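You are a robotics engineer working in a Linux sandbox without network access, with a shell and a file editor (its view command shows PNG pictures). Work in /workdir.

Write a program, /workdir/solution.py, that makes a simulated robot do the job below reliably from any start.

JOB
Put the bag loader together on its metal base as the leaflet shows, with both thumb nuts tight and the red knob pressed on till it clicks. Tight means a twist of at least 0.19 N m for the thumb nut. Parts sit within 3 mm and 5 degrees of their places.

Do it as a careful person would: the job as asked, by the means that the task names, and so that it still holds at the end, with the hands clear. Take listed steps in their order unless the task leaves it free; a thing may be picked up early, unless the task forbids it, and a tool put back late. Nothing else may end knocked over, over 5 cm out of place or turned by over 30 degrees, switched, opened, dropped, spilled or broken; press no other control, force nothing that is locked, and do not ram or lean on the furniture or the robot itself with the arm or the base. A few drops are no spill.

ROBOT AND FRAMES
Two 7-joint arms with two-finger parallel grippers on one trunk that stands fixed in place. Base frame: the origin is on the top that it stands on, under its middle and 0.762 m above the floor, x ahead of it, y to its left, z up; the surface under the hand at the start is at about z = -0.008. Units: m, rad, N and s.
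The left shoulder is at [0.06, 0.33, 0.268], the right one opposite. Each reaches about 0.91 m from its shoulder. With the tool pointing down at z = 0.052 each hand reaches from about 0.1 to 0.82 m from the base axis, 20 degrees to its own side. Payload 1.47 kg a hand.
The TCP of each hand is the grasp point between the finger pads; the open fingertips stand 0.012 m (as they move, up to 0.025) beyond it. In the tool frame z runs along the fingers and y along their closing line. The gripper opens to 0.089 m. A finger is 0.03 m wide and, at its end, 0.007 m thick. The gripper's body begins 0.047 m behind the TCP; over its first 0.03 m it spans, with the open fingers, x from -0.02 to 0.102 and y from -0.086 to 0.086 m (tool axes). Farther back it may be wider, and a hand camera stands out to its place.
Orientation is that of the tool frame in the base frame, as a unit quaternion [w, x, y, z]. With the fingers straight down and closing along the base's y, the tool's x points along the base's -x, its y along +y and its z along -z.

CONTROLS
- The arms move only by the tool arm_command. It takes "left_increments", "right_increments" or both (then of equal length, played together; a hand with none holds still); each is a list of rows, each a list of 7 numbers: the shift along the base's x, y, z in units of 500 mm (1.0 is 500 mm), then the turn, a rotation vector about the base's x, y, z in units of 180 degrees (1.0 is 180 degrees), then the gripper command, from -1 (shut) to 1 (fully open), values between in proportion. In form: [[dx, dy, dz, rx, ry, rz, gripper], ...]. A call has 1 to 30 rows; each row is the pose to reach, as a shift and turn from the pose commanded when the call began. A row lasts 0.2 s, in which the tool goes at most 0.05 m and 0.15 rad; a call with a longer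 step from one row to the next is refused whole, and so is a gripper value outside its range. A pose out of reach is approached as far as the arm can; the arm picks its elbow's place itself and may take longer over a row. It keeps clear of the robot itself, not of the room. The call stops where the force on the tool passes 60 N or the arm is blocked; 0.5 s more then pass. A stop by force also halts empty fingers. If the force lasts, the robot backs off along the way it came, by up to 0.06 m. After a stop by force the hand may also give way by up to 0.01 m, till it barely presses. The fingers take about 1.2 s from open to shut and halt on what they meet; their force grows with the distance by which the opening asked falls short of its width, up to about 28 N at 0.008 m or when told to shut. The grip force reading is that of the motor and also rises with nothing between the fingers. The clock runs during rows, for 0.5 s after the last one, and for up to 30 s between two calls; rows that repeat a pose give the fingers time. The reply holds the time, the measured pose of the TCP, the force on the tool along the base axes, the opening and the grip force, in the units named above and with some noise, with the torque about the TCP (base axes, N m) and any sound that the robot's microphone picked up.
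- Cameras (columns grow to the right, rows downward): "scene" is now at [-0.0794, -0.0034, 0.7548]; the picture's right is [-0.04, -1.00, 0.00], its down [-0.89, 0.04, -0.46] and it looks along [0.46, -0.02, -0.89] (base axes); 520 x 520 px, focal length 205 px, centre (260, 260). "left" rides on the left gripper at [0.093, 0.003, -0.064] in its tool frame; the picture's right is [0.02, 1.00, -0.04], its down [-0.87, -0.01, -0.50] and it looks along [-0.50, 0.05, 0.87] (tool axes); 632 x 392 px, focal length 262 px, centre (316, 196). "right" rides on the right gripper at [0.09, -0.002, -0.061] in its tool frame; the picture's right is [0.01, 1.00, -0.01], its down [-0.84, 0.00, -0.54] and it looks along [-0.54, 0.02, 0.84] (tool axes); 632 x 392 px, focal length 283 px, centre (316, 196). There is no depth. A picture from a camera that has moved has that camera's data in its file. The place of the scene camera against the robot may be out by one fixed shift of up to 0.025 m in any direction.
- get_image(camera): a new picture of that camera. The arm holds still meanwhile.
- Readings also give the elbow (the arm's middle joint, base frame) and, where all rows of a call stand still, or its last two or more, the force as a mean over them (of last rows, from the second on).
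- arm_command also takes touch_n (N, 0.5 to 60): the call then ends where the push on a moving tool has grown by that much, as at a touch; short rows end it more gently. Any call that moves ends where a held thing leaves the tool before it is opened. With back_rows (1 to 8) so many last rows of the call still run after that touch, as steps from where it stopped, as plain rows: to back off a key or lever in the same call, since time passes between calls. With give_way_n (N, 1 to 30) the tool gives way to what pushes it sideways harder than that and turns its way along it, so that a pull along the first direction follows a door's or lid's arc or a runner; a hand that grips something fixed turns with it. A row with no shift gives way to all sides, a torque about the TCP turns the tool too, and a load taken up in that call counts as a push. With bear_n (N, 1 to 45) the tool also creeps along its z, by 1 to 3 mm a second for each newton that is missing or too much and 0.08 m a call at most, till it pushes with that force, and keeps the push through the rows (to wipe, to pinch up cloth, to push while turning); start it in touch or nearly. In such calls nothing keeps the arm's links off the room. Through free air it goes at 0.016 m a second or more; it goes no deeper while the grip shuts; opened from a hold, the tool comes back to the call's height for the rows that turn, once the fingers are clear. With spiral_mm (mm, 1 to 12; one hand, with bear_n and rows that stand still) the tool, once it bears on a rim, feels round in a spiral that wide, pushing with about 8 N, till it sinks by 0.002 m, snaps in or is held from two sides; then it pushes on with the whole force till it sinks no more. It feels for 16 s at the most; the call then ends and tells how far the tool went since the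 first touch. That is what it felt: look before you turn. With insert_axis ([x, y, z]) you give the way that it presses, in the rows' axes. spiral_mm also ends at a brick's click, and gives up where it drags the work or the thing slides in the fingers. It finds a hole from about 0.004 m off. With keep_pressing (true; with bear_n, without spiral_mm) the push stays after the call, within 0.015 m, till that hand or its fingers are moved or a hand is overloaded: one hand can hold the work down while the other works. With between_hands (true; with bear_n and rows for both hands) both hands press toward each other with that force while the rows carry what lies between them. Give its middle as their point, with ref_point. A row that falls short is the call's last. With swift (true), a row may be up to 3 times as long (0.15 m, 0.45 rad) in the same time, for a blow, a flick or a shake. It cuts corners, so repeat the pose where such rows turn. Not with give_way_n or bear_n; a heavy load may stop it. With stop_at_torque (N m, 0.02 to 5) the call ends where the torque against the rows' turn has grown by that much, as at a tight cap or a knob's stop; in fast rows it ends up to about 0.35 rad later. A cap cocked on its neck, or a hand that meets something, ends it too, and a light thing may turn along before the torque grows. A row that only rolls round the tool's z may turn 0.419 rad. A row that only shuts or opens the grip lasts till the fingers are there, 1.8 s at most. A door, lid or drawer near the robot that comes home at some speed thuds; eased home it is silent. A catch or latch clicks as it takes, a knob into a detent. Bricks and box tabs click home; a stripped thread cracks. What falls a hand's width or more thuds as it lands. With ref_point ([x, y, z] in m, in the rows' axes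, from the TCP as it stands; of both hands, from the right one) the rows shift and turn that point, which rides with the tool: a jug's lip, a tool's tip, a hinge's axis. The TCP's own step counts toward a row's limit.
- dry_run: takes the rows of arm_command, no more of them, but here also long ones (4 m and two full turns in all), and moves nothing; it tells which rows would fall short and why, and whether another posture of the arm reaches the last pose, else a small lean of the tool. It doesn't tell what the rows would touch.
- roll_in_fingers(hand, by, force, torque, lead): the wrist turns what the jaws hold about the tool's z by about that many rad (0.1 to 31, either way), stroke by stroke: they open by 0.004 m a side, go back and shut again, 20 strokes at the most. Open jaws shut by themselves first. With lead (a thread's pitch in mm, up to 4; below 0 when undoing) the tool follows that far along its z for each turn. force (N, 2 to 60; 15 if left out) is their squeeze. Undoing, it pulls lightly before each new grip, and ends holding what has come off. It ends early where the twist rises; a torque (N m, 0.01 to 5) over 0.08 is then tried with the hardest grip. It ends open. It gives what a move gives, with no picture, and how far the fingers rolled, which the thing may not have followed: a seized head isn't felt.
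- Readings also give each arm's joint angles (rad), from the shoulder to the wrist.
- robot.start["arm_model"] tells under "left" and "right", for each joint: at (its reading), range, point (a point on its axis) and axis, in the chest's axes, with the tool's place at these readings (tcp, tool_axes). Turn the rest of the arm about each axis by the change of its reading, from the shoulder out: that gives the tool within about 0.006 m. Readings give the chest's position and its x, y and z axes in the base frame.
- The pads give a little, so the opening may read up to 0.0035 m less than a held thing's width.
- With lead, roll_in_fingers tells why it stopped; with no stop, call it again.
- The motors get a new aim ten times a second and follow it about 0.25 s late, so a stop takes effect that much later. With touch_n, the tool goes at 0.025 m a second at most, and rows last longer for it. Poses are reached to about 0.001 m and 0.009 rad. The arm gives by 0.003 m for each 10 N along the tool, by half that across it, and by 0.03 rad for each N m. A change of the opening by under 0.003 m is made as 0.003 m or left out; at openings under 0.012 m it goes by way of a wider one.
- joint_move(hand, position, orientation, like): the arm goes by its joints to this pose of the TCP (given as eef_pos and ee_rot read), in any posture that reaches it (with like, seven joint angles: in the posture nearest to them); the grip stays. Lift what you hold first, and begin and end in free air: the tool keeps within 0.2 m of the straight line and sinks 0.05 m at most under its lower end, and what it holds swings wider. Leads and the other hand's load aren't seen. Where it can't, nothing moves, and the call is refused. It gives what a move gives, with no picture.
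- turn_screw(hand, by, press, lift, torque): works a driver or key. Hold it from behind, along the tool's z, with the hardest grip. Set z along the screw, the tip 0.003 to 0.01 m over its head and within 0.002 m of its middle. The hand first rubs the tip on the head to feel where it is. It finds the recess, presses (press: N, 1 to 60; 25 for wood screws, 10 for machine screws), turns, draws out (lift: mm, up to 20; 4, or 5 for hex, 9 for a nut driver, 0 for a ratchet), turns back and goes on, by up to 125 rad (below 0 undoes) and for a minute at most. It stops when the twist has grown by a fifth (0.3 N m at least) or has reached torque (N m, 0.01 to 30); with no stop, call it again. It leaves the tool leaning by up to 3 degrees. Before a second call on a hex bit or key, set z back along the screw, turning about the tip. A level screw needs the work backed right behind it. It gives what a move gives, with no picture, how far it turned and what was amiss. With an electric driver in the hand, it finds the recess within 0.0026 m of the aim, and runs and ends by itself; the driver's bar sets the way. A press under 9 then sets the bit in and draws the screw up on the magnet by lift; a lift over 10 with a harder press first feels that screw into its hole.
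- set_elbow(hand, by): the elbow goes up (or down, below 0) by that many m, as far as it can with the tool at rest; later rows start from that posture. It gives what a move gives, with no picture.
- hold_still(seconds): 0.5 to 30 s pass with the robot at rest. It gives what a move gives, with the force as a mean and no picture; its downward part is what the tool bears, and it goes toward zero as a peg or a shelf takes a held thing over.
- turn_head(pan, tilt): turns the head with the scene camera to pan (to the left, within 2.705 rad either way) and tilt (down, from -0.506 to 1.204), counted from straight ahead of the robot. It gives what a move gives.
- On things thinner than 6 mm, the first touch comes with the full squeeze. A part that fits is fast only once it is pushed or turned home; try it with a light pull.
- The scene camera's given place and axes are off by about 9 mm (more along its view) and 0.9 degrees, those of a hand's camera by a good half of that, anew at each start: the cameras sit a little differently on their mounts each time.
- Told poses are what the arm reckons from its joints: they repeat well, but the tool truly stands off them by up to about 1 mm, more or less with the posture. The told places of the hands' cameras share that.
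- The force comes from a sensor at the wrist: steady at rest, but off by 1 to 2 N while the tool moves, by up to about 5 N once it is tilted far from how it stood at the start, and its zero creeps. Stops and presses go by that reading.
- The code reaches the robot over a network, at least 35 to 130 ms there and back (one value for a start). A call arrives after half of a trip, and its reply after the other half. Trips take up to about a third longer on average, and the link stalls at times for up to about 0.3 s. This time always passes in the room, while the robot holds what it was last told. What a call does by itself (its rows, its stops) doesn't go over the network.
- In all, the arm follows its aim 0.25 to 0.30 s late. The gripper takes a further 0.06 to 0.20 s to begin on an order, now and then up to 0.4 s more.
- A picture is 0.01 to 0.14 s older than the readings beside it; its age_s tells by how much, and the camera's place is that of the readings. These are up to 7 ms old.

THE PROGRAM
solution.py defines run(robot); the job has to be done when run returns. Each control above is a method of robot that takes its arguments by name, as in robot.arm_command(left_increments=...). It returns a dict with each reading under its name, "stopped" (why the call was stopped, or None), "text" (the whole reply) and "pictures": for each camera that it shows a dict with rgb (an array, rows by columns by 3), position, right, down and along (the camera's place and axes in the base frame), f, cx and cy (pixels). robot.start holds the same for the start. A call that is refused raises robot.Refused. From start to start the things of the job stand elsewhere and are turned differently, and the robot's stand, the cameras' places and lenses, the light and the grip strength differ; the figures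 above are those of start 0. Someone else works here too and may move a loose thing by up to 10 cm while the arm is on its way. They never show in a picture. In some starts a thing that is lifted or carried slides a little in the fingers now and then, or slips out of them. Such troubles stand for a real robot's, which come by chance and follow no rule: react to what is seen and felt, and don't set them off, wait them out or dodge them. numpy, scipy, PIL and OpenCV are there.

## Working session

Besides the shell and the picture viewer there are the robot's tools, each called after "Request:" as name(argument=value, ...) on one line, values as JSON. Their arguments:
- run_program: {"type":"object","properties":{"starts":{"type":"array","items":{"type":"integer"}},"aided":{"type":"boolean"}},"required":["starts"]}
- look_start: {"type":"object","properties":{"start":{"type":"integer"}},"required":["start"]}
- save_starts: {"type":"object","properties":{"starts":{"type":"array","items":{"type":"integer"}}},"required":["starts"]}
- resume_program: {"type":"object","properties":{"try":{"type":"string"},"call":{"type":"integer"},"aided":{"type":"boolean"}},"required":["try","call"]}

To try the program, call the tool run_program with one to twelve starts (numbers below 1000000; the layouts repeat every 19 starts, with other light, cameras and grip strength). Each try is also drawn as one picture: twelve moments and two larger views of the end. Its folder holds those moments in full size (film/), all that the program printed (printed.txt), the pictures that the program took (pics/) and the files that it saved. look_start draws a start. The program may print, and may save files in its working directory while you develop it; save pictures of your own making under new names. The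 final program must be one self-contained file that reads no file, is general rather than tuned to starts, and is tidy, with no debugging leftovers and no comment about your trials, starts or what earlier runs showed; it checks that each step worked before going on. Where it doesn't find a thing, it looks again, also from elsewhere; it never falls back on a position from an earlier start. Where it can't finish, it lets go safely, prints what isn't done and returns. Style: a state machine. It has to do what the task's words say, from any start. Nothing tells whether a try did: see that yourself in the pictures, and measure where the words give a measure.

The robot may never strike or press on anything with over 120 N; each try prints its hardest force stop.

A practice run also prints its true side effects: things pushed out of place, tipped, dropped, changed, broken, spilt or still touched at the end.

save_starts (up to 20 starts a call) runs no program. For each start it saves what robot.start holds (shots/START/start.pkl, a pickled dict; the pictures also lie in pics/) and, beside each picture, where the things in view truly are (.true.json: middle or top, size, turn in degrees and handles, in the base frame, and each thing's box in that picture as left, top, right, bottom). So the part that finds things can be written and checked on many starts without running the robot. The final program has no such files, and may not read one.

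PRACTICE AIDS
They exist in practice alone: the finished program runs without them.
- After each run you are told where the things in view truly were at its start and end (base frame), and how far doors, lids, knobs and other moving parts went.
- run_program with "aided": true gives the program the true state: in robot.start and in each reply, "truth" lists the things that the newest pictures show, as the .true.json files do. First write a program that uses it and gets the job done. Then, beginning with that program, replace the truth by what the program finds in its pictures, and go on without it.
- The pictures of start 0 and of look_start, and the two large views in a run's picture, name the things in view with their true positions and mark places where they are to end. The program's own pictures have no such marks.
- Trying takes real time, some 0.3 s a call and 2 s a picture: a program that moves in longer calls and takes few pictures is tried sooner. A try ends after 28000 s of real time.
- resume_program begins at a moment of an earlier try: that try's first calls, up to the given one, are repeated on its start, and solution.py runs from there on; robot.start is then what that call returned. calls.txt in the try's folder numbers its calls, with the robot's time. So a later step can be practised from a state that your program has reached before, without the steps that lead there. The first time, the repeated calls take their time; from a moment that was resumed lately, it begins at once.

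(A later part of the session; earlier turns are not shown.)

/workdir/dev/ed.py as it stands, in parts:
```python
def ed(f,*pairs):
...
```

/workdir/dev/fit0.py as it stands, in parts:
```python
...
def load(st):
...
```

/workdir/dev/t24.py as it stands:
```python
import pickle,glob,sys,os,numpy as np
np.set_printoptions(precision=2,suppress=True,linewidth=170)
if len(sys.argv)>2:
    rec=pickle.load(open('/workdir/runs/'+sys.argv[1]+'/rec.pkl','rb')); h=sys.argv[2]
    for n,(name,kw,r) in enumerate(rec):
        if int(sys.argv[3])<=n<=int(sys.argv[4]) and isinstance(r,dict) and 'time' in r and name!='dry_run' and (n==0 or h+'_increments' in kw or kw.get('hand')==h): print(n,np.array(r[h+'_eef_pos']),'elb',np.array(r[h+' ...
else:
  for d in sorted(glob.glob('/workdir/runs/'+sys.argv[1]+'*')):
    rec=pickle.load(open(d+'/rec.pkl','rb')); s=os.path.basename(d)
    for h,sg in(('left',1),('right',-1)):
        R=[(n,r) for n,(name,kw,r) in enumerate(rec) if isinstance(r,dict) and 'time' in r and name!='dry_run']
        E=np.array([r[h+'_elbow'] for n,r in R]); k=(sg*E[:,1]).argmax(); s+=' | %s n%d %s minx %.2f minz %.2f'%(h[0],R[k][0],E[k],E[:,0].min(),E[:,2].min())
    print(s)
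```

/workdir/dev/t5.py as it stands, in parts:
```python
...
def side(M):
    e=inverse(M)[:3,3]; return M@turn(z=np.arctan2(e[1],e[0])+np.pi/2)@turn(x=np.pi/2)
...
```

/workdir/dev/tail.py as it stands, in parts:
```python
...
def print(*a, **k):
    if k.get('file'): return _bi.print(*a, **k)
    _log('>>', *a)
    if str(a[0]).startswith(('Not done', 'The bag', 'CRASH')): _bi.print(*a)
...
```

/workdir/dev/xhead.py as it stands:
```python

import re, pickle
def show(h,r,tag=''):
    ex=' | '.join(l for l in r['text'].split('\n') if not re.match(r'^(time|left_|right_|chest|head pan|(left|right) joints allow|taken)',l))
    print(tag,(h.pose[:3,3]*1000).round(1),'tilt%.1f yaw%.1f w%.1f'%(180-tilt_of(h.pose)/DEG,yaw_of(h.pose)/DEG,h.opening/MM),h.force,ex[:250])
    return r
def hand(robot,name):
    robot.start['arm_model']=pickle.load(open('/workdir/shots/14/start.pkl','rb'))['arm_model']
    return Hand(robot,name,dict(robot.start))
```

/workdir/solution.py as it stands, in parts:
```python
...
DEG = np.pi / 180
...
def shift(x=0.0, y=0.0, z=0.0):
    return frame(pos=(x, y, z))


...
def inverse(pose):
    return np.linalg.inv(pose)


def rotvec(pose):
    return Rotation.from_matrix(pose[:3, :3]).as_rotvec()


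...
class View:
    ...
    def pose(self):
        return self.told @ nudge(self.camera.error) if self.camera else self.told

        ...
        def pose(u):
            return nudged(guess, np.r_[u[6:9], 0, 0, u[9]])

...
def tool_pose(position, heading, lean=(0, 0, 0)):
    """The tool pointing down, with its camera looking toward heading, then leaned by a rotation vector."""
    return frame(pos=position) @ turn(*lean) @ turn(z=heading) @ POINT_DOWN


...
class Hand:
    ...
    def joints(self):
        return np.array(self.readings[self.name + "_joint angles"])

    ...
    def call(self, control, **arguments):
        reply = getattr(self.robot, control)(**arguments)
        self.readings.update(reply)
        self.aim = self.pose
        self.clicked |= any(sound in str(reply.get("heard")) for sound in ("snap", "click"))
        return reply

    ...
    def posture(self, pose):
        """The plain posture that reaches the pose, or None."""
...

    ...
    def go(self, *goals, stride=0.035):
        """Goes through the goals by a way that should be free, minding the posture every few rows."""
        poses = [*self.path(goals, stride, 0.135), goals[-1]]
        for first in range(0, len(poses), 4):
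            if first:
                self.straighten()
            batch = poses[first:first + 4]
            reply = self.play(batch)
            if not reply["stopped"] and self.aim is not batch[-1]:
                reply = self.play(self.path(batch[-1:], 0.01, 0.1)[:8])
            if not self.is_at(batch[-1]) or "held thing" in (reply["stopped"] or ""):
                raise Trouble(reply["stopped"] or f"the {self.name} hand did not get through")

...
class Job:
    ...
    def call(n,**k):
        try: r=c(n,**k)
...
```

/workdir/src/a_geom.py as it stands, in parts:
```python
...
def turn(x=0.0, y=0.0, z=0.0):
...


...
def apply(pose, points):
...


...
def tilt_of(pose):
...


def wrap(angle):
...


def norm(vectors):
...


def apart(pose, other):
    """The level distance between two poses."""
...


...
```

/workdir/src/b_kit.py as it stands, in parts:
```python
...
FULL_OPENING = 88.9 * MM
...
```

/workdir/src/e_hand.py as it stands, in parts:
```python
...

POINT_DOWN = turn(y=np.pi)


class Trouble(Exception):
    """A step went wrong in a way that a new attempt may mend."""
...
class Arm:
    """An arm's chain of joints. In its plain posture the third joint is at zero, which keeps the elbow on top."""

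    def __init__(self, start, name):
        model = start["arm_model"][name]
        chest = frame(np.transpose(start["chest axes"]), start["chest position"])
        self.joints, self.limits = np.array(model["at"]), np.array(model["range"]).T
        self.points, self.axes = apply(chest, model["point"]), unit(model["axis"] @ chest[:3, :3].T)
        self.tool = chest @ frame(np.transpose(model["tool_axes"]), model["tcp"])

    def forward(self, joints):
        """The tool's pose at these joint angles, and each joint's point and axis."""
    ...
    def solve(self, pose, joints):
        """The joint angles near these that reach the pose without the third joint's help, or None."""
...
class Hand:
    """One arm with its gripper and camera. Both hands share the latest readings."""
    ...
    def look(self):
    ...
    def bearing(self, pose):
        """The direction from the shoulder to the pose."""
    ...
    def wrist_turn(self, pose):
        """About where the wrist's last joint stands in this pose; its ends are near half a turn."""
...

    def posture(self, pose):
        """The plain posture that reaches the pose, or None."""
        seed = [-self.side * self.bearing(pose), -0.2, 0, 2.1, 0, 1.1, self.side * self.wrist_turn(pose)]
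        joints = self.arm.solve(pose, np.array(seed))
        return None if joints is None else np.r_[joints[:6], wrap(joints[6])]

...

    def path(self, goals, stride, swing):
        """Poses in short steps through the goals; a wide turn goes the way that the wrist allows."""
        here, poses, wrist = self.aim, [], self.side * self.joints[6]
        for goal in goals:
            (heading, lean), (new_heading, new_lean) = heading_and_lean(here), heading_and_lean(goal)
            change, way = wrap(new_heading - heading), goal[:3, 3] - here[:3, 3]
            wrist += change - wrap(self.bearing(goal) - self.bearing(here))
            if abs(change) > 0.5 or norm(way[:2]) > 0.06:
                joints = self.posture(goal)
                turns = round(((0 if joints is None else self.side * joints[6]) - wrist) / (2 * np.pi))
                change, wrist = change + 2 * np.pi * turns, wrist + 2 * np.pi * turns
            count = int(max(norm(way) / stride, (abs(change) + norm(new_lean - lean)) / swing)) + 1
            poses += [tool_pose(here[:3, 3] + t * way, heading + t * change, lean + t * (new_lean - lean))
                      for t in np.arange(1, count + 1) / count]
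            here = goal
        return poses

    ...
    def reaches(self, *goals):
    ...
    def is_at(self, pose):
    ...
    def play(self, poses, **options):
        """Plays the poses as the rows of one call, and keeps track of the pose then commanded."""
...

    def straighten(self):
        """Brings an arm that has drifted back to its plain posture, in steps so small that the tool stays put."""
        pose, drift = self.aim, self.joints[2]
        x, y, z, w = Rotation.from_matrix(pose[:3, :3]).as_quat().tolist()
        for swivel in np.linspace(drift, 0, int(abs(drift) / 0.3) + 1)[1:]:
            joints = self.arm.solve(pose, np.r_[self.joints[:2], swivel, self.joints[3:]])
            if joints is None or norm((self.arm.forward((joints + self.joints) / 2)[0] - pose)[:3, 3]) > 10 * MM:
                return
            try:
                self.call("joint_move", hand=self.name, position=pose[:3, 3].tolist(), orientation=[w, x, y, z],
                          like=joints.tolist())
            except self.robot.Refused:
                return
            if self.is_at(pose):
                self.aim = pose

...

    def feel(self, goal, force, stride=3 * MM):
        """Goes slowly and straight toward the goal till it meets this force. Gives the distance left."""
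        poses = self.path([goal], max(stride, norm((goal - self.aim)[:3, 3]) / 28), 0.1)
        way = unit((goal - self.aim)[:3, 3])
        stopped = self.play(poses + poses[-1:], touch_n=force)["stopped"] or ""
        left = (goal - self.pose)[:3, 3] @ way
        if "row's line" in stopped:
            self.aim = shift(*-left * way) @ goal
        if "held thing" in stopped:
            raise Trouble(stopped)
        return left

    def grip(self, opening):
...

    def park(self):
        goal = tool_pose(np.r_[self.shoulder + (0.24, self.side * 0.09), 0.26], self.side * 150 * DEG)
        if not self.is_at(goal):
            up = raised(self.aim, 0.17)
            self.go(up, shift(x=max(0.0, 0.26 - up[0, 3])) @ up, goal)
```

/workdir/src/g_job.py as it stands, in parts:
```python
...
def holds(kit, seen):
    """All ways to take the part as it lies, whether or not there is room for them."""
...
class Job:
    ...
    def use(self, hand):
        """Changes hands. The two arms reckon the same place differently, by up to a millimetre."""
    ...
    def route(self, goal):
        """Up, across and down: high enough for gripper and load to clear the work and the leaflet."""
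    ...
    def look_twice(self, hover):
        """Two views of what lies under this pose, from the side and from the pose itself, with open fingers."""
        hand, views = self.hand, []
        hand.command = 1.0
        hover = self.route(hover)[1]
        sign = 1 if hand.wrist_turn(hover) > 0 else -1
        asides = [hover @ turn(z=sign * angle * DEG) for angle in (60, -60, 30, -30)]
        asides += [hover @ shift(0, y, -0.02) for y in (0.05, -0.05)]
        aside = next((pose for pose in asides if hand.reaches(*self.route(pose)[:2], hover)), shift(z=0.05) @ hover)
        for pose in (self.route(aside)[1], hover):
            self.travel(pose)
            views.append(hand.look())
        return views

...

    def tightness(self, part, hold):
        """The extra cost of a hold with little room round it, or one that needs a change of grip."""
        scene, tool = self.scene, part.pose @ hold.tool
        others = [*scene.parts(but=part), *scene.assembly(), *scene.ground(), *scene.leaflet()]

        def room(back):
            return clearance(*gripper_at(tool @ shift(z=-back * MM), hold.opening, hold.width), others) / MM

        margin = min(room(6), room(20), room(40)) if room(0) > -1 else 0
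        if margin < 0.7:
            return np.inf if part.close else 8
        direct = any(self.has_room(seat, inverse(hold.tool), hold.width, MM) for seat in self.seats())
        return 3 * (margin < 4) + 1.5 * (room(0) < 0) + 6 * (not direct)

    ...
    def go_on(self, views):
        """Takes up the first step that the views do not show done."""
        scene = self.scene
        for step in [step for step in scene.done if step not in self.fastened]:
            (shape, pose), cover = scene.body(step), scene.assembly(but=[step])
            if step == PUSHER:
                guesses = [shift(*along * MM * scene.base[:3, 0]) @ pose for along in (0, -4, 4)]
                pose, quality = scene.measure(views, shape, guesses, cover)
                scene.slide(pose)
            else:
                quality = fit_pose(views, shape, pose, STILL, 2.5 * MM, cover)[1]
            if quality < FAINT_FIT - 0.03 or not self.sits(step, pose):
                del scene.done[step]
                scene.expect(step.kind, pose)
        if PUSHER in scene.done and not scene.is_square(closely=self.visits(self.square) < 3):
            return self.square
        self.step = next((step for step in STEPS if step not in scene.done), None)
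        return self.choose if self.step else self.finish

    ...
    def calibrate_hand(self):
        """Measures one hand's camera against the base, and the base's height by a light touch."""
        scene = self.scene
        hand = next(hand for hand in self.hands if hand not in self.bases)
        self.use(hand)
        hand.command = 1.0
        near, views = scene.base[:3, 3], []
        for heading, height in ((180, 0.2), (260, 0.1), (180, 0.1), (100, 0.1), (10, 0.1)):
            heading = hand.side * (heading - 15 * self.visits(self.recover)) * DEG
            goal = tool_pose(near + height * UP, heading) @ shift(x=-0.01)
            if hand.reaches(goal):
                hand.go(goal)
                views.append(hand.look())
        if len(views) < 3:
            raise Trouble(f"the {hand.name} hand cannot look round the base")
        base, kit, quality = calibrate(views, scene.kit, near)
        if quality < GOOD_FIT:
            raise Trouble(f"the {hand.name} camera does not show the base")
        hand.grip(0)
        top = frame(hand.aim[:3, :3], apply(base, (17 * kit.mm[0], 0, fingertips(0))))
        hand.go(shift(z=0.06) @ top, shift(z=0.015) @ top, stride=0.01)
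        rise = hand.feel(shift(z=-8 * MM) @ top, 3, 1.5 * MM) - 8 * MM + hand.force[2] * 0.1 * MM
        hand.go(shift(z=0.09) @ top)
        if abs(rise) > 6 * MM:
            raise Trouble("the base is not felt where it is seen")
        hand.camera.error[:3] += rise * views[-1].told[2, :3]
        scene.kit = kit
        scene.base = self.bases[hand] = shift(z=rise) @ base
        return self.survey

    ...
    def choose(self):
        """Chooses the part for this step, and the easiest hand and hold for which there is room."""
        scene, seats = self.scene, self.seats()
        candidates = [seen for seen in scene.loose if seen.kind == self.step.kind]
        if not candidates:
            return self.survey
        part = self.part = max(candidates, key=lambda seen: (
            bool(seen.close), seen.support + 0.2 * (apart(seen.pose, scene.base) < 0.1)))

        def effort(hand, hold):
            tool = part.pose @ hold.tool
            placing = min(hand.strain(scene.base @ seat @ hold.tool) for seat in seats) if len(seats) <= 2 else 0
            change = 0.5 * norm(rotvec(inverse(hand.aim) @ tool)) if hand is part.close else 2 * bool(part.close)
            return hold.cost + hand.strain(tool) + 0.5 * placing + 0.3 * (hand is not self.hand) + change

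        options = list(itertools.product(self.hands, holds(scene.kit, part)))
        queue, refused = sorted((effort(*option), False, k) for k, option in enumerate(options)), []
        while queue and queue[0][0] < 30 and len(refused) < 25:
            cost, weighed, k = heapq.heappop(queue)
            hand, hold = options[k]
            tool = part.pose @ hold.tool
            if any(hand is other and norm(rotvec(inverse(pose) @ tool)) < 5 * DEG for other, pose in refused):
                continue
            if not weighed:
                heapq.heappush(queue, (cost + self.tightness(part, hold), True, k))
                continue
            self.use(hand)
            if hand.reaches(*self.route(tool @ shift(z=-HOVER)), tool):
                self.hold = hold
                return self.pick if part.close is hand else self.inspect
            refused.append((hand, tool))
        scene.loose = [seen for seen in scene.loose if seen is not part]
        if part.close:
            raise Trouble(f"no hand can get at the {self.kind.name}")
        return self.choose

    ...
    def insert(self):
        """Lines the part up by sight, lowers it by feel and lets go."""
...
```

```bash
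cd /workdir && ls runs | tail -30 && python3 dev/t24.py 021_start18 left 0 60 && python3 - <<'E'
import pickle,numpy as np
np.set_printoptions(precision=3,suppress=True,linewidth=170)
s=pickle.load(open('shots/14/start.pkl','rb'))
for h in ('left','right'):
    m=s['arm_model'][h]
    for k,v in m.items(): print(h,k,np.array(v).tolist() if k in('at','tcp') else np.array(v).T)
E
```

```text
015_start4
015_start5
015_start6
015_start7
015_start8
016_start2
017_start4
018_start1
018_start10
018_start11
018_start12
018_start13
018_start14
018_start15
018_start16
018_start17
018_start5
018_start7
018_start9
019_start14
020_start11
021_start10
021_start14
021_start17
021_start18
021_start2
021_start3
021_start6
021_start8
022_start18
0 [0.43 0.16 0.25] elb [0.06 0.36 0.56] [ 0.83 -0.23 -0.37  2.2  -0.09  1.15 -2.64] 
1 [0.42 0.19 0.25] elb [0.04 0.37 0.56] [ 0.77 -0.31 -0.35  2.27 -0.11  1.16 -2.4 ] 
2 [0.39 0.24 0.25] elb [-0.    0.39  0.55] [ 0.62 -0.46 -0.3   2.39 -0.14  1.2  -1.96] 
3 [0.37 0.29 0.25] elb [-0.05  0.4   0.54] [ 0.45 -0.6  -0.26  2.48 -0.16  1.25 -1.55] 
4 [0.34 0.34 0.26] elb [-0.08  0.38  0.52] [ 0.26 -0.71 -0.24  2.55 -0.16  1.29 -1.19] 
5 [0.31 0.39 0.26] elb [-0.11  0.35  0.51] [ 0.05 -0.8  -0.23  2.59 -0.16  1.34 -0.86] 
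6 [0.3  0.42 0.26] elb [-0.12  0.33  0.51] [-0.05 -0.81 -0.24  2.59 -0.17  1.35 -0.7 ] 
17 [0.29 0.29 0.25] elb [-0.13  0.34  0.5 ] [ 0.06 -0.88  0.1   2.66  0.07  1.36 -0.27] 
18 [0.29 0.16 0.24] elb [-0.1   0.33  0.52] [ 0.14 -0.73  0.42  2.56  0.29  1.28  0.15] 
19 [0.28 0.02 0.23] elb [-0.04  0.3   0.55] [ 0.11 -0.45  0.75  2.34  0.33  1.16  0.59] 
20 [ 0.27 -0.04  0.23] elb [0.02 0.29 0.56] [ 0.03 -0.24  0.95  2.18  0.21  1.11  0.87] 
23 [ 0.28 -0.05  0.19] elb [0.04 0.28 0.56] [-0.11 -0.18  1.12  2.23  0.19  1.01  1.4 ] 
24 [ 0.28 -0.05  0.16] elb [0.08 0.28 0.56] [-0.23 -0.03  1.27  2.27  0.04  0.89  2.03] 
25 [ 0.28 -0.05  0.13] elb [0.13 0.29 0.56] [-0.18  0.14  1.24  2.29 -0.18  0.82  2.58] 
28 [ 0.28 -0.05  0.13] elb [0.13 0.3  0.56] [-0.29  0.15  1.35  2.3  -0.21  0.82  2.08] 
29 [ 0.28 -0.04  0.13] elb [0.14 0.31 0.55] [-0.43  0.21  1.5   2.32 -0.29  0.83  1.65] 
30 [ 0.27 -0.04  0.13] elb [0.17 0.33 0.55] [-0.48  0.32  1.56  2.33 -0.43  0.86  1.37] 
33 [ 0.28 -0.04  0.13] elb [0.2  0.34 0.53] [-0.5   0.44  1.59  2.32 -0.57  0.91  0.96] 
34 [ 0.28 -0.04  0.13] elb [0.22 0.36 0.52] [-0.5   0.58  1.61  2.3  -0.71  0.99  0.54] 
35 [ 0.28 -0.03  0.13] elb [0.24 0.37 0.5 ] [-0.5   0.68  1.63  2.3  -0.8   1.06  0.22] 
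38 [ 0.29 -0.03  0.13] elb [0.27 0.38 0.48] [-0.47  0.78  1.63  2.27 -0.89  1.13 -0.26] 
39 [ 0.29 -0.04  0.13] elb [0.29 0.38 0.45] [-0.44  0.9   1.64  2.24 -0.98  1.22 -0.73] 
40 [ 0.29 -0.04  0.13] elb [0.3  0.38 0.43] [-0.42  0.99  1.66  2.22 -1.05  1.3  -1.21] 
41 [ 0.29 -0.04  0.13] elb [0.3  0.38 0.43] [-0.42  0.99  1.66  2.22 -1.05  1.3  -1.21] 
43 [ 0.29 -0.04  0.13] elb [0.3  0.38 0.43] [-0.42  0.99  1.66  2.22 -1.05  1.3  -1.21] 
44 [ 0.29 -0.07  0.12] elb [0.31 0.35 0.43] [-0.28  0.99  1.57  2.13 -1.06  1.28 -1.19] 
45 [ 0.29 -0.09  0.1 ] elb [0.31 0.33 0.42] [-0.19  1.    1.49  2.09 -1.1   1.23 -1.17] 
46 [ 0.29 -0.09  0.07] elb [0.32 0.32 0.41] [-0.17  1.04  1.43  2.1  -1.16  1.2  -1.15] 
47 [ 0.29 -0.09  0.05] elb [0.32 0.32 0.41] [-0.16  1.05  1.4   2.11 -1.18  1.18 -1.14] stopped in row 12 (left hand): the force on the tool changed
48 [ 0.29 -0.09  0.14] elb [0.31 0.33 0.44] [-0.23  0.96  1.59  2.06 -1.02  1.32 -1.2 ] 
50 [ 0.29 -0.04  0.18] elb [0.28 0.39 0.45] [-0.48  0.92  1.78  2.19 -0.92  1.35 -1.01] 
51 [0.29 0.07 0.2 ] elb [0.23 0.49 0.45] [-0.97  0.98  2.06  2.43 -0.83  1.4  -0.64] 
52 [0.29 0.07 0.2 ] elb [0.05 0.4  0.56] [-1.92  0.4   2.78  2.5  -0.16  1.03 -1.22] 
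53 [0.3  0.18 0.22] elb [0.   0.48 0.52] [-2.06  0.74  2.7   2.64 -0.32  1.21 -0.81] 
54 [0.3  0.18 0.22] elb [-0.01  0.47  0.52] [-2.16  0.72  2.79  2.65 -0.25  1.19 -0.88] 
55 [0.3  0.25 0.23] elb [-0.07  0.48  0.49] [-2.37  0.87  2.78  2.68 -0.28  1.3  -0.73] stopped in row 4 (left hand): the arm was blocked; the comma
56 [0.3  0.27 0.23] elb [-0.07  0.48  0.49] [-2.38  0.9   2.74  2.67 -0.32  1.34 -0.67] stopped in row 4 (left hand): the arm was blocked (forearm o
57 [0.3  0.27 0.24] elb [-0.08  0.47  0.49] [-2.44  0.89  2.78  2.68 -0.29  1.33 -0.69] stopped in row 4 (left hand): the arm was blocked (forearm o
58 [0.3  0.29 0.24] elb [-0.09  0.46  0.49] [-2.5   0.9   2.77  2.67 -0.3   1.35 -0.67] stopped in row 4 (left hand): the arm was blocked (forearm o
59 [0.3  0.31 0.24] elb [-0.1   0.46  0.48] [-2.53  0.92  2.75  2.66 -0.33  1.38 -0.62] stopped in row 4 (left hand): the arm was blocked (forearm o
60 [0.3  0.33 0.25] elb [-0.1   0.46  0.48] [-2.57  0.94  2.73  2.65 -0.35  1.4  -0.58] stopped in row 4 (left hand): the arm was blocked (forearm o
left at [0.832, -0.20682, -0.34575, 2.05757, -0.07278, 1.2788, -2.62777]
left range [[-3.054 -2.025 -3.054 -0.052 -3.054 -1.658 -3.054]
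 [ 3.054  2.059  3.054  3.159  3.054  3.107  3.054]]
left point [[0.06  0.06  0.019 0.065 0.373 0.373 0.439]
 [0.33  0.33  0.374 0.351 0.183 0.183 0.146]
 [0.    0.    0.287 0.297 0.273 0.273 0.176]]
left axis [[ 0.     0.739  0.138  0.472 -0.834  0.492 -0.001]
 [ 0.     0.673 -0.152  0.879  0.471  0.871  0.   ]
 [-1.     0.    -0.979 -0.07   0.287  0.     1.   ]]
left slides [False False False False False False False]
left tcp [0.4394, 0.1459, 0.0259]
left tool_axes [[-1.     0.     0.001]
 [ 0.     1.    -0.   ]
 [-0.001 -0.    -1.   ]]
right at [1.61007, -0.60057, -1.01491, 2.04396, -0.50423, 1.45962, -2.39616]
right range [[-3.054 -2.025 -3.054 -0.052 -3.054 -1.658 -3.054]
 [ 3.054  2.059  3.054  3.159  3.054  3.107  3.054]]
right point [[ 0.06   0.06   0.067  0.11   0.391  0.391  0.447]
 [-0.33  -0.33  -0.495 -0.471 -0.262 -0.262 -0.211]
 [ 0.     0.     0.242  0.257  0.287  0.287  0.19 ]]
right axis [[ 0.    -0.999  0.022 -0.555  0.73  -0.678  0.001]
 [ 0.    -0.039 -0.565  0.68   0.674  0.735  0.   ]
 [ 1.     0.     0.825  0.48  -0.111 -0.    -1.   ]]
right slides [False False False False False False False]
right tcp [0.4471, -0.2108, 0.0402]
right tool_axes [[-1.    -0.     0.001]
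 [-0.     1.     0.   ]
 [-0.001  0.    -1.   ]]
```

```bash
cd /workdir && cat src/*.py dev/xhead.py > solution.py && cat >> solution.py <<'E'
def jm(h,pose,like,tag):
    x,y,z,w=Rotation.from_matrix(pose[:3,:3]).as_quat().tolist()
    t=h.readings['time']
    try:
        r=h.call('joint_move',hand=h.name,position=pose[:3,3].tolist(),orientation=[w,x,y,z],like=list(map(float,like)))
    except h.robot.Refused as e:
        print(tag,'REFUSED',e); return
    show(h,r,tag); print('   dt %.1f'%(r['time']-t),'err',((h.pose-pose)[:3,3]*1000).round(1),(rotvec(h.pose@inverse(pose))/DEG).round(2),'\n   q',h.joints.round(2),'\n   l',np.round(like,2))
def run(robot):
    h=hand(robot,'left')
    jm(h,h.aim,h.posture(h.aim),'same')
    g=tool_pose((0.3,0.42,0.26),150*DEG); jm(h,g,h.posture(g),'park')
    for hd,z in ((180,0.23),(260,0.13),(180,0.13),(100,0.13),(10,0.13)):
        g=tool_pose((0.28,-0.04,z),hd*DEG); jm(h,g,h.posture(g),'h%d'%hd)
    g=shift(x=0.01)@g; jm(h,g,h.posture(g),'1cm')
    h.go(tool_pose((0.28,-0.04,0.13),200*DEG)); print(h.joints)
    jm(h,h.aim,h.posture(h.aim),'same')
    g=tool_pose((0.4,0.2,0.07),150*DEG); jm(h,g,h.posture(g),'low')
    g=tool_pose((0.4,0.2,0.04),150*DEG); jm(h,g,h.posture(g),'lower')
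    g=tool_pose((0.3,0.2,0.14),150*DEG); jm(h,g,h.posture(g),'up')
E
sed -i 's/^            if first:$/            if False:/' solution.py
```

```text
(no output)
```

Request:
run_program(starts=[18], aided=true)

```text
start 18: the program ran to its end; ended at 33 s after 19 calls; force stops 0; side effects: none; picture: runs/023_start18/film.png
truly, at the start (base frame, m): nose plate middle [0.402, -0.022, 0.016], turned 103.0 degrees; guide rail middle [0.22, 0.075, 0.011], turned -143.0 degrees; guide rail middle [0.316, 0.191, 0.011], turned 47.0 degrees; bridge bar middle [0.284, -0.205, 0.014], turned 120.0 degrees; pusher block middle [0.433, -0.15, 0.018], turned 19.0 degrees; thumb nut middle [0.195, -0.217, 0.004], turned 158.0 degrees; thumb nut middle [0.403, -0.211, 0.01], turned -121.0 degrees; pusher knob middle [0.176, 0.005, 0.015], turned 22.0 degrees; bag loader leaflet middle [0.551, 0.028, 0.112], turned -77.0 degrees; bag loader kitting board middle [0.31, -0.05, 0.005], turned -77.0 degrees; loader base middle [0.287, -0.075, 0.034], turned -77.0 degrees
truly, at the end (base frame, m): nose plate middle [0.402, -0.022, 0.016], turned 103.0 degrees; guide rail middle [0.22, 0.075, 0.011], turned -143.0 degrees; guide rail middle [0.331, 0.119, 0.011], turned 52.0 degrees; bridge bar middle [0.284, -0.205, 0.014], turned 120.0 degrees; pusher block middle [0.433, -0.15, 0.018], turned 19.0 degrees; thumb nut middle [0.195, -0.217, 0.004], turned 158.0 degrees; thumb nut middle [0.403, -0.211, 0.01], turned -121.0 degrees; pusher knob middle [0.176, 0.005, 0.015], turned 22.0 degrees; bag loader kitting board middle [0.31, -0.05, 0.005], turned -77.0 degrees; loader base middle [0.287, -0.075, 0.034], turned -77.0 degrees; bag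 loader leaflet middle [0.551, 0.028, 0.112], turned -77.0 degrees
21 -0.01  2.2  -0.    1.15 -2.71] 
   l [ 0.43 -0.21  0.    2.2  -0.    1.15 -2.72]
park [299.8 419.7 259.9] tilt0.3 yaw-30.3 w88.8 [ 0.6  0.1 -0.1] 
   dt 2.9 err [-0.2 -0.3 -0.1] [-0.19  0.17 -0.27] 
   q [-0.36 -0.79  0.    2.6   0.    1.34 -0.89] 
   l [-0.36 -0.79  0.    2.6   0.    1.33 -0.88]
h180 [279.8 -40.2 230.2] tilt0.1 yaw0.1 w88.8 [ 0.3 -0.3 -0.4] 
   dt 2.9 err [-0.2 -0.2  0.2] [0.   0.11 0.11] 
   q [ 0.99 -0.13  0.04  2.18  0.01  1.09  1.03] 
   l [ 1.03 -0.13  0.    2.18 -0.    1.09  1.03]
h260 [280.  -40.2 129.1] tilt0.1 yaw80.3 w88.8 [ 0.4  0.1 -0.1] 
   dt 2.3 err [ 0.  -0.2 -0.9] [0.09 0.07 0.34] 
   q [ 0.92  0.01  0.12  2.33 -0.    0.8   2.44] 
   l [ 1.03  0.01  0.    2.34 -0.    0.8   2.43]
h180 [279.6 -40.2 129.6] tilt0.2 yaw-0.1 w88.8 [ 0.1 -0.1 -0.5] 
   dt 2.4 err [-0.4 -0.2 -0.4] [ 0.11 -0.11 -0.11] 
   q [ 0.89  0.01  0.15  2.33 -0.    0.8   1.04] 
   l [ 1.03  0.01  0.    2.33 -0.    0.8   1.03]
h100 [279.7 -40.3 129.3] tilt0.3 yaw-80.0 w88.8 [ 0.1  0.3 -0.4] 
   dt 2.3 err [-0.3 -0.3 -0.7] [-0.06 -0.25 -0.02] 
   q [ 0.86  0.01  0.18  2.34 -0.01  0.79 -0.35] 
   l [ 1.03  0.01  0.    2.33 -0.    0.8  -0.36]
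h10 [279.7 -40.  130.3] tilt0.3 yaw-170.0 w88.8 [ 0.1 -0.3  0.3] 
   dt 2.6 err [-0.3  0.   0.3] [ 0.25 -0.21 -0.02] 
   q [ 0.82  0.01  0.21  2.33 -0.01  0.8  -1.92] 
   l [ 1.03  0.01  0.    2.34 -0.    0.8  -1.93]
1cm [290.3 -40.1 130.1] tilt0.3 yaw-169.9 w88.8 [ 0.2  0.2 -0.3] 
   dt 1.0 err [ 0.3 -0.1  0.1] [ 0.25 -0.21  0.1 ] 
   q [ 0.81  0.03  0.2   2.31 -0.01  0.8  -1.94] 
   l [ 1.01  0.02  0.    2.32 -0.    0.8  -1.95]
[ 0.81   0.009  0.225  2.335 -0.005  0.798  1.381]
same [280.4 -39.5 129.8] tilt0.1 yaw20.0 w88.8 [ 0.3 -0.2 -0.2] 
   dt 1.0 err [ 0.4  0.5 -0.2] [ 0.02 -0.11  0.04] 
   q [ 0.81  0.01  0.22  2.34 -0.    0.8   1.39] 
   l [ 1.03  0.01  0.    2.33 -0.    0.8   1.38]
low [400.4 200.2  70. ] tilt0.1 yaw-30.0 w88.8 [ 0.  -0.4 -0.3] 
   dt 2.5 err [0.4 0.2 0. ] [ 0.11 -0.03 -0.02] 
   q [ 0.47 -0.05 -0.1   2.62 -0.01  0.57 -0.15] 
   l [ 0.37 -0.05  0.    2.62  0.    0.57 -0.16]
lower [400.1 200.1  40.1] tilt0.1 yaw-30.0 w88.8 [ 0.   0.1 -0.1] 
   dt 0.9 err [0.1 0.1 0.1] [ 0.11 -0.03 -0.02] 
   q [ 0.47  0.04 -0.1   2.63  0.01  0.46 -0.16] 
   l [ 0.37  0.04  0.    2.63  0.    0.46 -0.16]
up [300.2 200.1 140.4] tilt0.3 yaw-30.0 w88.8 [ 0.4  0.1 -0.1] 
   dt 1.5 err [0.2 0.1 0.4] [ 0.05 -0.25 -0.02] 
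   q [ 0.48 -0.59  0.02  2.84  0.01  0.89 -0.04] 
   l [ 0.5  -0.59  0.    2.84  0.    0.89 -0.03]
```

```bash
cd /workdir && cat dev/h.py dev/ed.py dev/build.py | head -90; cat > dev/t27.py <<'E'
import pickle,glob,numpy as np
exec(''.join(open(f).read() for f in sorted(glob.glob('/workdir/src/*.py'))))
class R: pass
r=R(); r.start=pickle.load(open('/workdir/shots/14/start.pkl','rb'))
h=Hand(r,'left',dict(r.start))
for z in (0.02,0.12,0.18,0.26):
    print('z',z)
    ys=np.arange(0.4,-0.21,-0.05)
    print('     '+' '.join('%5.2f'%y for y in ys))
    for x in np.arange(0.1,0.46,0.05):
        o=[]
        for y in ys:
            g=tool_pose((x,y,z),np.pi); q=h.posture(g)
            o.append('  -  ' if q is None or q[3]>3.1 else '%5.2f'%h.arm.forward(q)[1][3,1])
        print('%.2f '%x+' '.join(o))
E
python3 dev/t27.py
```

```text
import glob,pickle,json,sys,time
for _f in sorted(glob.glob('/workdir/src/*.py')): exec(compile(open(_f).read(),_f,'exec'))
np.set_printoptions(precision=2,suppress=True,linewidth=170)
def draw(v,items,sc=3,pad=15,cover=(),crop=True):
    im=cv2.resize((255*(v.rgb.clip(0,255)/255.)**0.7).astype(np.uint8),None,fx=sc,fy=sc,interpolation=cv2.INTER_CUBIC)[...,::-1].copy(); al=[]
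    for k,(sh,P) in enumerate(items):
        uv=(visible_edges(v,sh,inverse(v.pose)@P,cover)[1]+0.5)*sc-0.5; al.append(uv)
        for p in uv: cv2.circle(im,tuple((p*16).round().astype(int)),12,[(0,255,0),(255,0,255),(255,255,0)][k%3],-1,cv2.LINE_AA,4)
    if not crop or not al or not len(np.vstack(al)): return im[::-1,::-1].copy()
    al=np.vstack(al); lo=(al.min(0)-pad*sc).clip(0).astype(int); hi=(al.max(0)+pad*sc).astype(int)
    return im[lo[1]:hi[1],lo[0]:hi[0]][::-1,::-1].copy()
def sheet(ims,cols,out='/workdir/view/a.jpg'):
    H=max(i.shape[0] for i in ims);W=max(i.shape[1] for i in ims)
    ims=[np.pad(i,((0,H-i.shape[0]),(0,W-i.shape[1]),(0,0))) for i in ims]
    while len(ims)%cols: ims.append(ims[0]*0)
    cv2.imwrite(out,np.vstack([np.hstack(ims[i:i+cols]) for i in range(0,len(ims),cols)]),[1,93])
def load4(st):
    S=pickle.load(open(f'/workdir/runs/004_start{st}/shots.pkl','rb')); s0=pickle.load(open(f'/workdir/shots/{st}/start.pkl','rb'))
    T=json.load(open(f'/workdir/shots/{st}/pics/000_scene.true.json'))['things']
    out=[]; C={}
    for h in('left','right'):
        q=s0[h+'_ee_rot']; tool=frame(Rotation.from_quat([*q[1:],q[0]]).as_matrix(),s0[h+'_eef_pos'])
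        C[h]=Camera(); C[h].note_mount(inverse(tool)@View(s0['pictures'][h]).told)
    for s in S:
        h=s['cam']
        if h=='scene': continue
        v=View(s['pictures'][h],C[h]); v.h=h; v.tag=s['tag']; out.append(v)
    return out,T
import os
def loadrec(d):
    d=d if d.startswith('/') else '/workdir/runs/'+d
    rec=pickle.load(open(d+'/rec.pkl','rb')); files=sorted((f for f in glob.glob(d+'/pics/*.png') if '/000_' not in f),key=lambda f:int(os.path.basename(f).split('_')[0]))
    for name,kw,r in rec:
        if name=='get_image' and isinstance(r,dict): r['file']=files.pop(0) if files else None
    return rec,pickle.load(open(d+'/fits.pkl','rb'))
def getview(rec,n,fit=None):
    name,kw,r=rec[n]; p=dict(r['pictures'][kw['camera']]); p['rgb']=cv2.imread(r['file'])[...,::-1]
    v=View(p)
    if fit is not None and fit['tool'] is not None:
        t=View(dict(rec[fit['n']][2]['pictures'][kw['camera']],rgb=np.zeros((4,4,3)))).told
        c=Camera(); c.mount=inverse(fit['tool'])@t; D=inverse(t)@fit['cam']; c.error=np.r_[D[:3,3],rotvec(D)]; v.camera=c
        v.opening=next(r[2][kw['camera']+'_gripper_width'] for r in rec[n::-1] if isinstance(r[2],dict) and 'time' in r[2] and r[0]!='dry_run')
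    return v
import re
NAME={k:v.name for k,v in KINDS.items()}; NAME['knob']='pusher knob'
def episodes(d):
    rec,fits=loadrec(d); kits={}
    for e in pickle.load(open('/workdir/runs/'+d+'/eps.pkl','rb')):
        sc=Scene([(0,0),(.06,.33),(.06,-.33)]); sc.kit=kits.get(e['s']) or kits.setdefault(e['s'],Kit(*e['s'])); sc.base=e['base']; sc.done={STEPS[k]:v for k,v in e['done'].items()}
        def get(e=e):
            c=Camera(); c.mount=e['mount']; c.error=e['error']; V=[getview(rec,n) for n in e['ns']]
            for v in V: v.camera=c; v.opening=e['opening']
            return V
        T=[]
        for n in e['ns'][::-1]: T+=[t for t in rec[n][2].get('truth',[]) if not any(u['name']==t['name'] and norm(np.subtract(u['centre'],t['centre']))<.004 for u in T)]
        yield e,get,T,sc
def ed(f,*pairs):
    p='/workdir/'+f; s=open(p).read()
    for old,new in zip(pairs[::2],pairs[1::2]):
        if isinstance(old,tuple):
            a=s.index(old[0]); b=s.index(old[1],a+1) if old[1] else len(s); s=s[:a]+new+s[b:]
        else:
            assert s.count(old)==1,(s.count(old),old); s=s.replace(old,new)
    open(p,'w').write(s)
import sys,glob,re
core=''.join(open(f).read() for f in sorted(glob.glob('/workdir/src/*.py')))
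def dev(replay=(),extra=''):
    job=core[core.index('class Job'):]
    names=[n for n in re.findall(r'\n\n    def (\w+)\(self\):',job) if n!='run' and re.search(r'self\.'+n+r'\b(?!\()',job)]
    return core+'\n_STATES=%r\n_REPLAY=%r\n'%(names,tuple(replay))+extra+open('/workdir/dev/tail.py').read()
if __name__=='__main__':
    a=sys.argv[1:]; extra=''.join(open(x).read() for x in a if x.endswith('.py')); a=[x for x in a if not x.endswith('.py')]
    out=core if a==['final'] else dev(('/workdir/'+a[0],int(a[1])) if a else (),extra)
    compile(out,'solution.py','exec'); open('/workdir/solution.py','w').write(out)
z 0.02
      0.40  0.35  0.30  0.25  0.20  0.15  0.10  0.05  0.00 -0.05 -0.10 -0.15 -0.20
0.10   -     -     -     -     -     -    0.36  0.31  0.27  0.23  0.20  0.17  0.14
0.15   -     -     -     -     -     -    0.34  0.30  0.26  0.23  0.20  0.17  0.14
0.20   -     -     -     -     -    0.36  0.32  0.29  0.26  0.22  0.19  0.17  0.14
0.25   -     -     -     -    0.35  0.33  0.30  0.28  0.25  0.22  0.19  0.16  0.13
0.30  0.33  0.33  0.33  0.33  0.32  0.31  0.29  0.26  0.24  0.21  0.18  0.16  0.13
0.35  0.34  0.33  0.33  0.32  0.31  0.29  0.27  0.25  0.23  0.20  0.18  0.15  0.13
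0.40  0.34  0.33  0.32  0.31  0.30  0.28  0.26  0.24  0.22  0.20  0.17  0.15  0.12
0.45  0.35  0.34  0.32  0.31  0.29  0.28  0.26  0.24  0.21  0.19  0.17  0.14  0.12
z 0.12
      0.40  0.35  0.30  0.25  0.20  0.15  0.10  0.05  0.00 -0.05 -0.10 -0.15 -0.20
0.10   -     -     -     -     -     -    0.49  0.42  0.36  0.31  0.27  0.23  0.19
0.15   -     -     -     -     -    0.51  0.46  0.40  0.35  0.31  0.26  0.22  0.18
0.20   -     -     -     -    0.48  0.46  0.42  0.38  0.34  0.29  0.25  0.22  0.18
0.25  0.26  0.31  0.36  0.41  0.42  0.41  0.39  0.35  0.32  0.28  0.24  0.21  0.17
0.30  0.29  0.32  0.35  0.37  0.38  0.37  0.35  0.33  0.30  0.26  0.23  0.20  0.16
0.35  0.31  0.32  0.34  0.35  0.35  0.34  0.33  0.30  0.28  0.25  0.22  0.19  0.16
0.40  0.33  0.33  0.33  0.33  0.33  0.32  0.31  0.29  0.26  0.24  0.21  0.18  0.15
0.45  0.34  0.33  0.33  0.32  0.32  0.30  0.29  0.27  0.25  0.22  0.20  0.17  0.14
z 0.18
      0.40  0.35  0.30  0.25  0.20  0.15  0.10  0.05  0.00 -0.05 -0.10 -0.15 -0.20
0.10  0.07  0.20  0.50  0.60  0.60  0.57  0.51  0.46  0.40  0.35  0.30  0.25  0.21
0.15  0.15  0.26  0.42  0.52  0.55  0.53  0.49  0.44  0.39  0.34  0.29  0.25  0.20
0.20  0.21  0.29  0.39  0.46  0.49  0.48  0.45  0.41  0.37  0.32  0.28  0.24  0.20
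0.25  0.25  0.31  0.37  0.41  0.44  0.43  0.41  0.38  0.35  0.31  0.27  0.23  0.19
0.30  0.28  0.32  0.35  0.38  0.40  0.39  0.38  0.35  0.32  0.29  0.25  0.22  0.18
0.35  0.30  0.32  0.34  0.36  0.37  0.36  0.35  0.33  0.30  0.27  0.24  0.20  0.17
0.40  0.32  0.33  0.34  0.34  0.34  0.34  0.32  0.30  0.28  0.25  0.22  0.19  0.16
0.45  0.33  0.33  0.33  0.33  0.33  0.32  0.30  0.28  0.26  0.24  0.21  0.18  0.14
z 0.26
      0.40  0.35  0.30  0.25  0.20  0.15  0.10  0.05  0.00 -0.05 -0.10 -0.15 -0.20
0.10  0.08  0.20  0.51  0.59  0.59  0.56  0.52  0.47  0.42  0.37  0.32  0.27  0.22
0.15  0.16  0.27  0.42  0.52  0.54  0.53  0.50  0.46  0.41  0.36  0.31  0.27  0.22
0.20  0.21  0.29  0.39  0.46  0.49  0.49  0.46  0.43  0.39  0.35  0.30  0.26  0.21
0.25  0.25  0.31  0.37  0.41  0.44  0.44  0.43  0.40  0.37  0.33  0.29  0.24  0.20
0.30  0.28  0.31  0.35  0.38  0.40  0.41  0.39  0.37  0.34  0.31  0.27  0.23  0.19
0.35  0.30  0.32  0.34  0.36  0.37  0.37  0.36  0.34  0.32  0.29  0.25  0.21  0.17
0.40  0.31  0.32  0.34  0.35  0.35  0.35  0.34  0.32  0.29  0.27  0.23  0.20  0.16
0.45  0.33  0.33  0.33  0.33  0.33  0.33  0.31  0.30  0.27  0.25  0.22  0.18  0.14
```

```bash
cd /workdir && cp -r src old/src_022 && cat > /tmp/e.py <<'E'
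import sys; sys.path.insert(0,'/workdir/dev')
from ed import ed
ed('src/e_hand.py',
'''    """An arm's chain of joints. In its plain posture the third joint is at zero, which keeps the elbow on top."""''',
'''    """An arm's chain of joints."""''',
('    def posture(self, pose):','    def path(self'),
'''    def elbow_out(self, joints):
        """How far the elbow stands out to the side, where there may be a wall."""
        return max(0, self.side * (self.arm.forward(joints)[1][3, 1] - self.shoulder[1]) - 0.04)

    def posture(self, pose):
        """The joint angles that reach the pose with the elbow on top, or swivelled inward if need be; or None."""
        joints = np.array([-self.side * self.bearing(pose), -0.2, 0, 2.1, 0, 1.1, self.side * self.wrist_turn(pose)])
        for swivel in np.linspace(0, 1, 6):
            joints[2] = swivel
            joints = self.arm.solve(pose, joints)
            if joints is None:
                return None
            if not self.elbow_out(joints):
                break
        return np.r_[joints[:6], wrap(joints[6])]

    def strain(self, pose):
        """How awkward the pose is: a joint near its stop, the wrist nearly straight, the tool leaning,
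        the hand close to the robot, or the elbow out to the side."""
        joints = self.posture(pose)
        if joints is None:
            return TOO_COSTLY
        wrist, camera = apply(pose, [(0, 0, -0.25), (0.1, 0, -0.08)])[:, :2]
        other_shoulder = self.shoulder * (1, -1)
        reach, twist = norm(wrist - self.shoulder), abs(joints[6])
        travel_left = np.minimum(joints - self.arm.limits[0], self.arm.limits[1] - joints)
        bind = max(0, 0.1 - travel_left.min(), 0.4 - joints[5], abs(joints[4]) - 1.7)
        cramp = max(0, 0.225 - reach, reach - 0.59, 0.22 - norm(wrist - other_shoulder),
                    0.13 - norm(camera - [self.shoulder, other_shoulder]).min(), 0.1 - norm(camera))
        return ((twist / 2.5) ** 8 + 0.1 * twist + 3 * abs(reach - 0.36) + 50 * bind + 200 * cramp
                + 80 * self.elbow_out(joints) + (np.pi - tilt_of(pose)) ** 2)

''',
'POINT_DOWN = turn(y=np.pi)\n','POINT_DOWN = turn(y=np.pi)\nTOO_COSTLY = 35\n',
('    def straighten(self):','    def feel(self'),
'''    def swing(self, pose):
        """Goes to the pose by the joints, if the arm can, which keeps its posture from drifting."""
        joints = self.posture(pose)
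        if joints is None:
            return
        x, y, z, w = Rotation.from_matrix(pose[:3, :3]).as_quat().tolist()
        try:
            reply = self.call("joint_move", hand=self.name, position=pose[:3, 3].tolist(), orientation=[w, x, y, z],
                              like=joints.tolist())
        except self.robot.Refused:
            return
        if reply["stopped"]:
            raise Trouble(reply["stopped"])
        if self.is_at(pose):
            self.aim = pose

    def glide(self, goal, stride):
        """Goes straight to the goal and comes to rest there."""
        for _ in range(3):
            stopped = self.play([*self.path([goal], stride, 0.135), goal][:30])["stopped"]
            if self.is_at(goal) and "held thing" not in (stopped or ""):
                return
            if stopped:
                raise Trouble(stopped)
        raise Trouble(f"the {self.name} hand did not get through")

    def go(self, *goals, stride=0.035):
        """Goes through the goals by a way that should be free."""
        for goal in goals:
            if apart(goal, self.aim) > 0.05 or norm(rotvec(goal @ inverse(self.aim))) > 0.25:
                for pose in self.path([goal], 0.12, 1.6):
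                    self.swing(pose)
            if goal is goals[-1] or not self.is_at(goal):
                self.glide(goal, stride)

''',
'''    def park(self):''','''    def open_wide(self):
        if self.command < 1:
            self.grip(FULL_OPENING)

    def park(self):''')
s=open('/workdir/src/g_job.py').read().replace('hand.command = 1.0','hand.open_wide()'); open('/workdir/src/g_job.py','w').write(s)
ed('src/g_job.py',
('        def effort(hand, hold):','            self.use(hand)\n            if hand.reaches(*self.route(tool @'),
'''        options = list(itertools.product(self.hands, holds(scene.kit, part)))
        extras = (self.effort, self.tightness)
        queue, refused = sorted((hold.cost, 0, k) for k, (_, hold) in enumerate(options)), []
        while queue and queue[0][0] < TOO_COSTLY and len(refused) < 25:
            cost, weighed, k = heapq.heappop(queue)
            hand, hold = options[k]
            tool = part.pose @ hold.tool
            if any(hand is other and norm(rotvec(inverse(pose) @ tool)) < 5 * DEG for other, pose in refused):
                continue
            if weighed < 2:
                cost += self.tightness(part, hold) if weighed else self.effort(hand, part, hold)
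                heapq.heappush(queue, (cost, weighed + 1, k))
                continue
''',
'        extras = (self.effort, self.tightness)\n','',
'        scene, seats = self.scene, self.seats()\n        candidates','        scene = self.scene\n        candidates',
'''< 0.1)))

        options''','''< 0.1)))
        options''',
'    def tightness(self, part, hold):','''    def effort(self, hand, part, hold):
        """The extra cost of a hold that strains the arm, or that needs another hand or another close look."""
        tool, seats = part.pose @ hold.tool, self.seats()
        placing = min(hand.strain(self.scene.base @ seat @ hold.tool) for seat in seats) if len(seats) <= 2 else 0
        change = 0.5 * norm(rotvec(inverse(hand.aim) @ tool)) if hand is part.close else 2 * bool(part.close)
        return hand.strain(tool) + 0.5 * placing + 0.3 * (hand is not self.hand) + change

    def tightness(self, part, hold):''')
E
python3 /tmp/e.py && python3 dev/t27.py && python3 dev/t24.py 018 && python3 dev/build.py
```

```text
z 0.02
      0.40  0.35  0.30  0.25  0.20  0.15  0.10  0.05  0.00 -0.05 -0.10 -0.15 -0.20
0.10   -     -     -     -     -     -    0.36  0.31  0.27  0.23  0.20  0.17  0.14
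0.15   -     -     -     -     -     -    0.34  0.30  0.26  0.23  0.20  0.17  0.14
0.20   -     -     -     -     -    0.36  0.32  0.29  0.26  0.22  0.19  0.17  0.14
0.25   -     -     -     -    0.35  0.33  0.30  0.28  0.25  0.22  0.19  0.16  0.13
0.30  0.33  0.33  0.33  0.33  0.32  0.31  0.29  0.26  0.24  0.21  0.18  0.16  0.13
0.35  0.34  0.33  0.33  0.32  0.31  0.29  0.27  0.25  0.23  0.20  0.18  0.15  0.13
0.40  0.34  0.33  0.32  0.31  0.30  0.28  0.26  0.24  0.22  0.20  0.17  0.15  0.12
0.45  0.35  0.34  0.32  0.31  0.29  0.28  0.26  0.24  0.21  0.19  0.17  0.14  0.12
z 0.12
      0.40  0.35  0.30  0.25  0.20  0.15  0.10  0.05  0.00 -0.05 -0.10 -0.15 -0.20
0.10   -     -     -     -     -    0.39  0.40  0.38  0.36  0.31  0.27  0.23  0.19
0.15   -     -     -     -     -    0.32  0.35  0.36  0.35  0.31  0.26  0.22  0.18
0.20   -     -     -     -    0.36  0.34  0.37  0.36  0.34  0.29  0.25  0.22  0.18
0.25  0.26  0.31  0.36  0.37  0.36  0.36  0.35  0.35  0.32  0.28  0.24  0.21  0.17
0.30  0.29  0.32  0.35  0.34  0.35  0.35  0.35  0.33  0.30  0.26  0.23  0.20  0.16
0.35  0.31  0.32  0.34  0.35  0.35  0.34  0.33  0.30  0.28  0.25  0.22  0.19  0.16
0.40  0.33  0.33  0.33  0.33  0.33  0.32  0.31  0.29  0.26  0.24  0.21  0.18  0.15
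0.45  0.34  0.33  0.33  0.32  0.32  0.30  0.29  0.27  0.25  0.22  0.20  0.17  0.14
z 0.18
      0.40  0.35  0.30  0.25  0.20  0.15  0.10  0.05  0.00 -0.05 -0.10 -0.15 -0.20
0.10  0.07  0.20  0.29   -     -     -     -    0.32  0.35  0.35  0.30  0.25  0.21
0.15  0.15  0.26  0.31  0.34  0.34  0.29  0.36  0.36  0.36  0.34  0.29  0.25  0.20
0.20  0.21  0.29  0.31  0.32  0.31  0.35  0.37  0.36  0.37  0.32  0.28  0.24  0.20
0.25  0.25  0.31  0.37  0.36  0.34  0.37  0.37  0.37  0.35  0.31  0.27  0.23  0.19
0.30  0.28  0.32  0.35  0.34  0.36  0.37  0.36  0.35  0.32  0.29  0.25  0.22  0.18
0.35  0.30  0.32  0.34  0.36  0.37  0.36  0.35  0.33  0.30  0.27  0.24  0.20  0.17
0.40  0.32  0.33  0.34  0.34  0.34  0.34  0.32  0.30  0.28  0.25  0.22  0.19  0.16
0.45  0.33  0.33  0.33  0.33  0.33  0.32  0.30  0.28  0.26  0.24  0.21  0.18  0.14
z 0.26
      0.40  0.35  0.30  0.25  0.20  0.15  0.10  0.05  0.00 -0.05 -0.10 -0.15 -0.20
0.10  0.08  0.20   -     -     -     -     -    0.34  0.37  0.37  0.32  0.27  0.22
0.15  0.16  0.27  0.24  0.15  0.35  0.29   -    0.31  0.34  0.36  0.31  0.27  0.22
0.20  0.21  0.29  0.27  0.36  0.33  0.29  0.34  0.36  0.37  0.35  0.30  0.26  0.21
0.25  0.25  0.31  0.37  0.34  0.31  0.35  0.37  0.36  0.37  0.33  0.29  0.24  0.20
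0.30  0.28  0.31  0.35  0.33  0.36  0.33  0.37  0.36  0.34  0.31  0.27  0.23  0.19
0.35  0.30  0.32  0.34  0.36  0.34  0.35  0.36  0.34  0.32  0.29  0.25  0.21  0.17
0.40  0.31  0.32  0.34  0.35  0.35  0.35  0.34  0.32  0.29  0.27  0.23  0.20  0.16
0.45  0.33  0.33  0.33  0.33  0.33  0.33  0.31  0.30  0.27  0.25  0.22  0.18  0.14
018_start1 | l n0 [0.04 0.47 0.53] minx -0.14 minz 0.48 | r n170 [ 0.04 -0.58  0.43] minx -0.14 minz 0.43
018_start10 | l n0 [-0.01  0.44  0.54] minx -0.13 minz 0.47 | r n51 [-0.07 -0.59  0.32] minx -0.13 minz 0.32
018_start11 | l n252 [-0.06  0.39  0.53] minx -0.16 minz 0.41 | r n254 [-0.13 -0.51  0.41] minx -0.13 minz 0.41
018_start12 | l n0 [0.05 0.47 0.53] minx -0.14 minz 0.49 | r n361 [-0.14 -0.41  0.47] minx -0.14 minz 0.47
018_start13 | l n173 [0.07 0.44 0.54] minx -0.14 minz 0.46 | r n397 [-0.02 -0.4   0.54] minx -0.14 minz 0.47
018_start14 | l n27 [0.08 0.57 0.44] minx -0.12 minz 0.41 | r n0 [ 0.11 -0.47  0.53] minx -0.14 minz 0.46
018_start15 | l n0 [0.04 0.38 0.56] minx -0.13 minz 0.45 | r n0 [ 0.04 -0.46  0.54] minx -0.19 minz 0.40
018_start16 | l n130 [-0.1   0.57  0.35] minx -0.12 minz 0.35 | r n168 [-0.08 -0.41  0.52] minx -0.14 minz 0.47
018_start17 | l n28 [-0.01  0.56  0.44] minx -0.12 minz 0.43 | r n0 [ 0.03 -0.45  0.54] minx -0.13 minz 0.49
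018_start5 | l n2 [-0.12  0.31  0.51] minx -0.12 minz 0.48 | r n374 [-0.03 -0.38  0.55] minx -0.16 minz 0.38
018_start7 | l n0 [0.05 0.34 0.56] minx -0.14 minz 0.43 | r n0 [ 0.03 -0.46  0.53] minx -0.20 minz 0.40
018_start9 | l n139 [-0.05  0.6   0.3 ] minx -0.11 minz 0.30 | r n0 [ 0.04 -0.45  0.54] minx -0.14 minz 0.48
```

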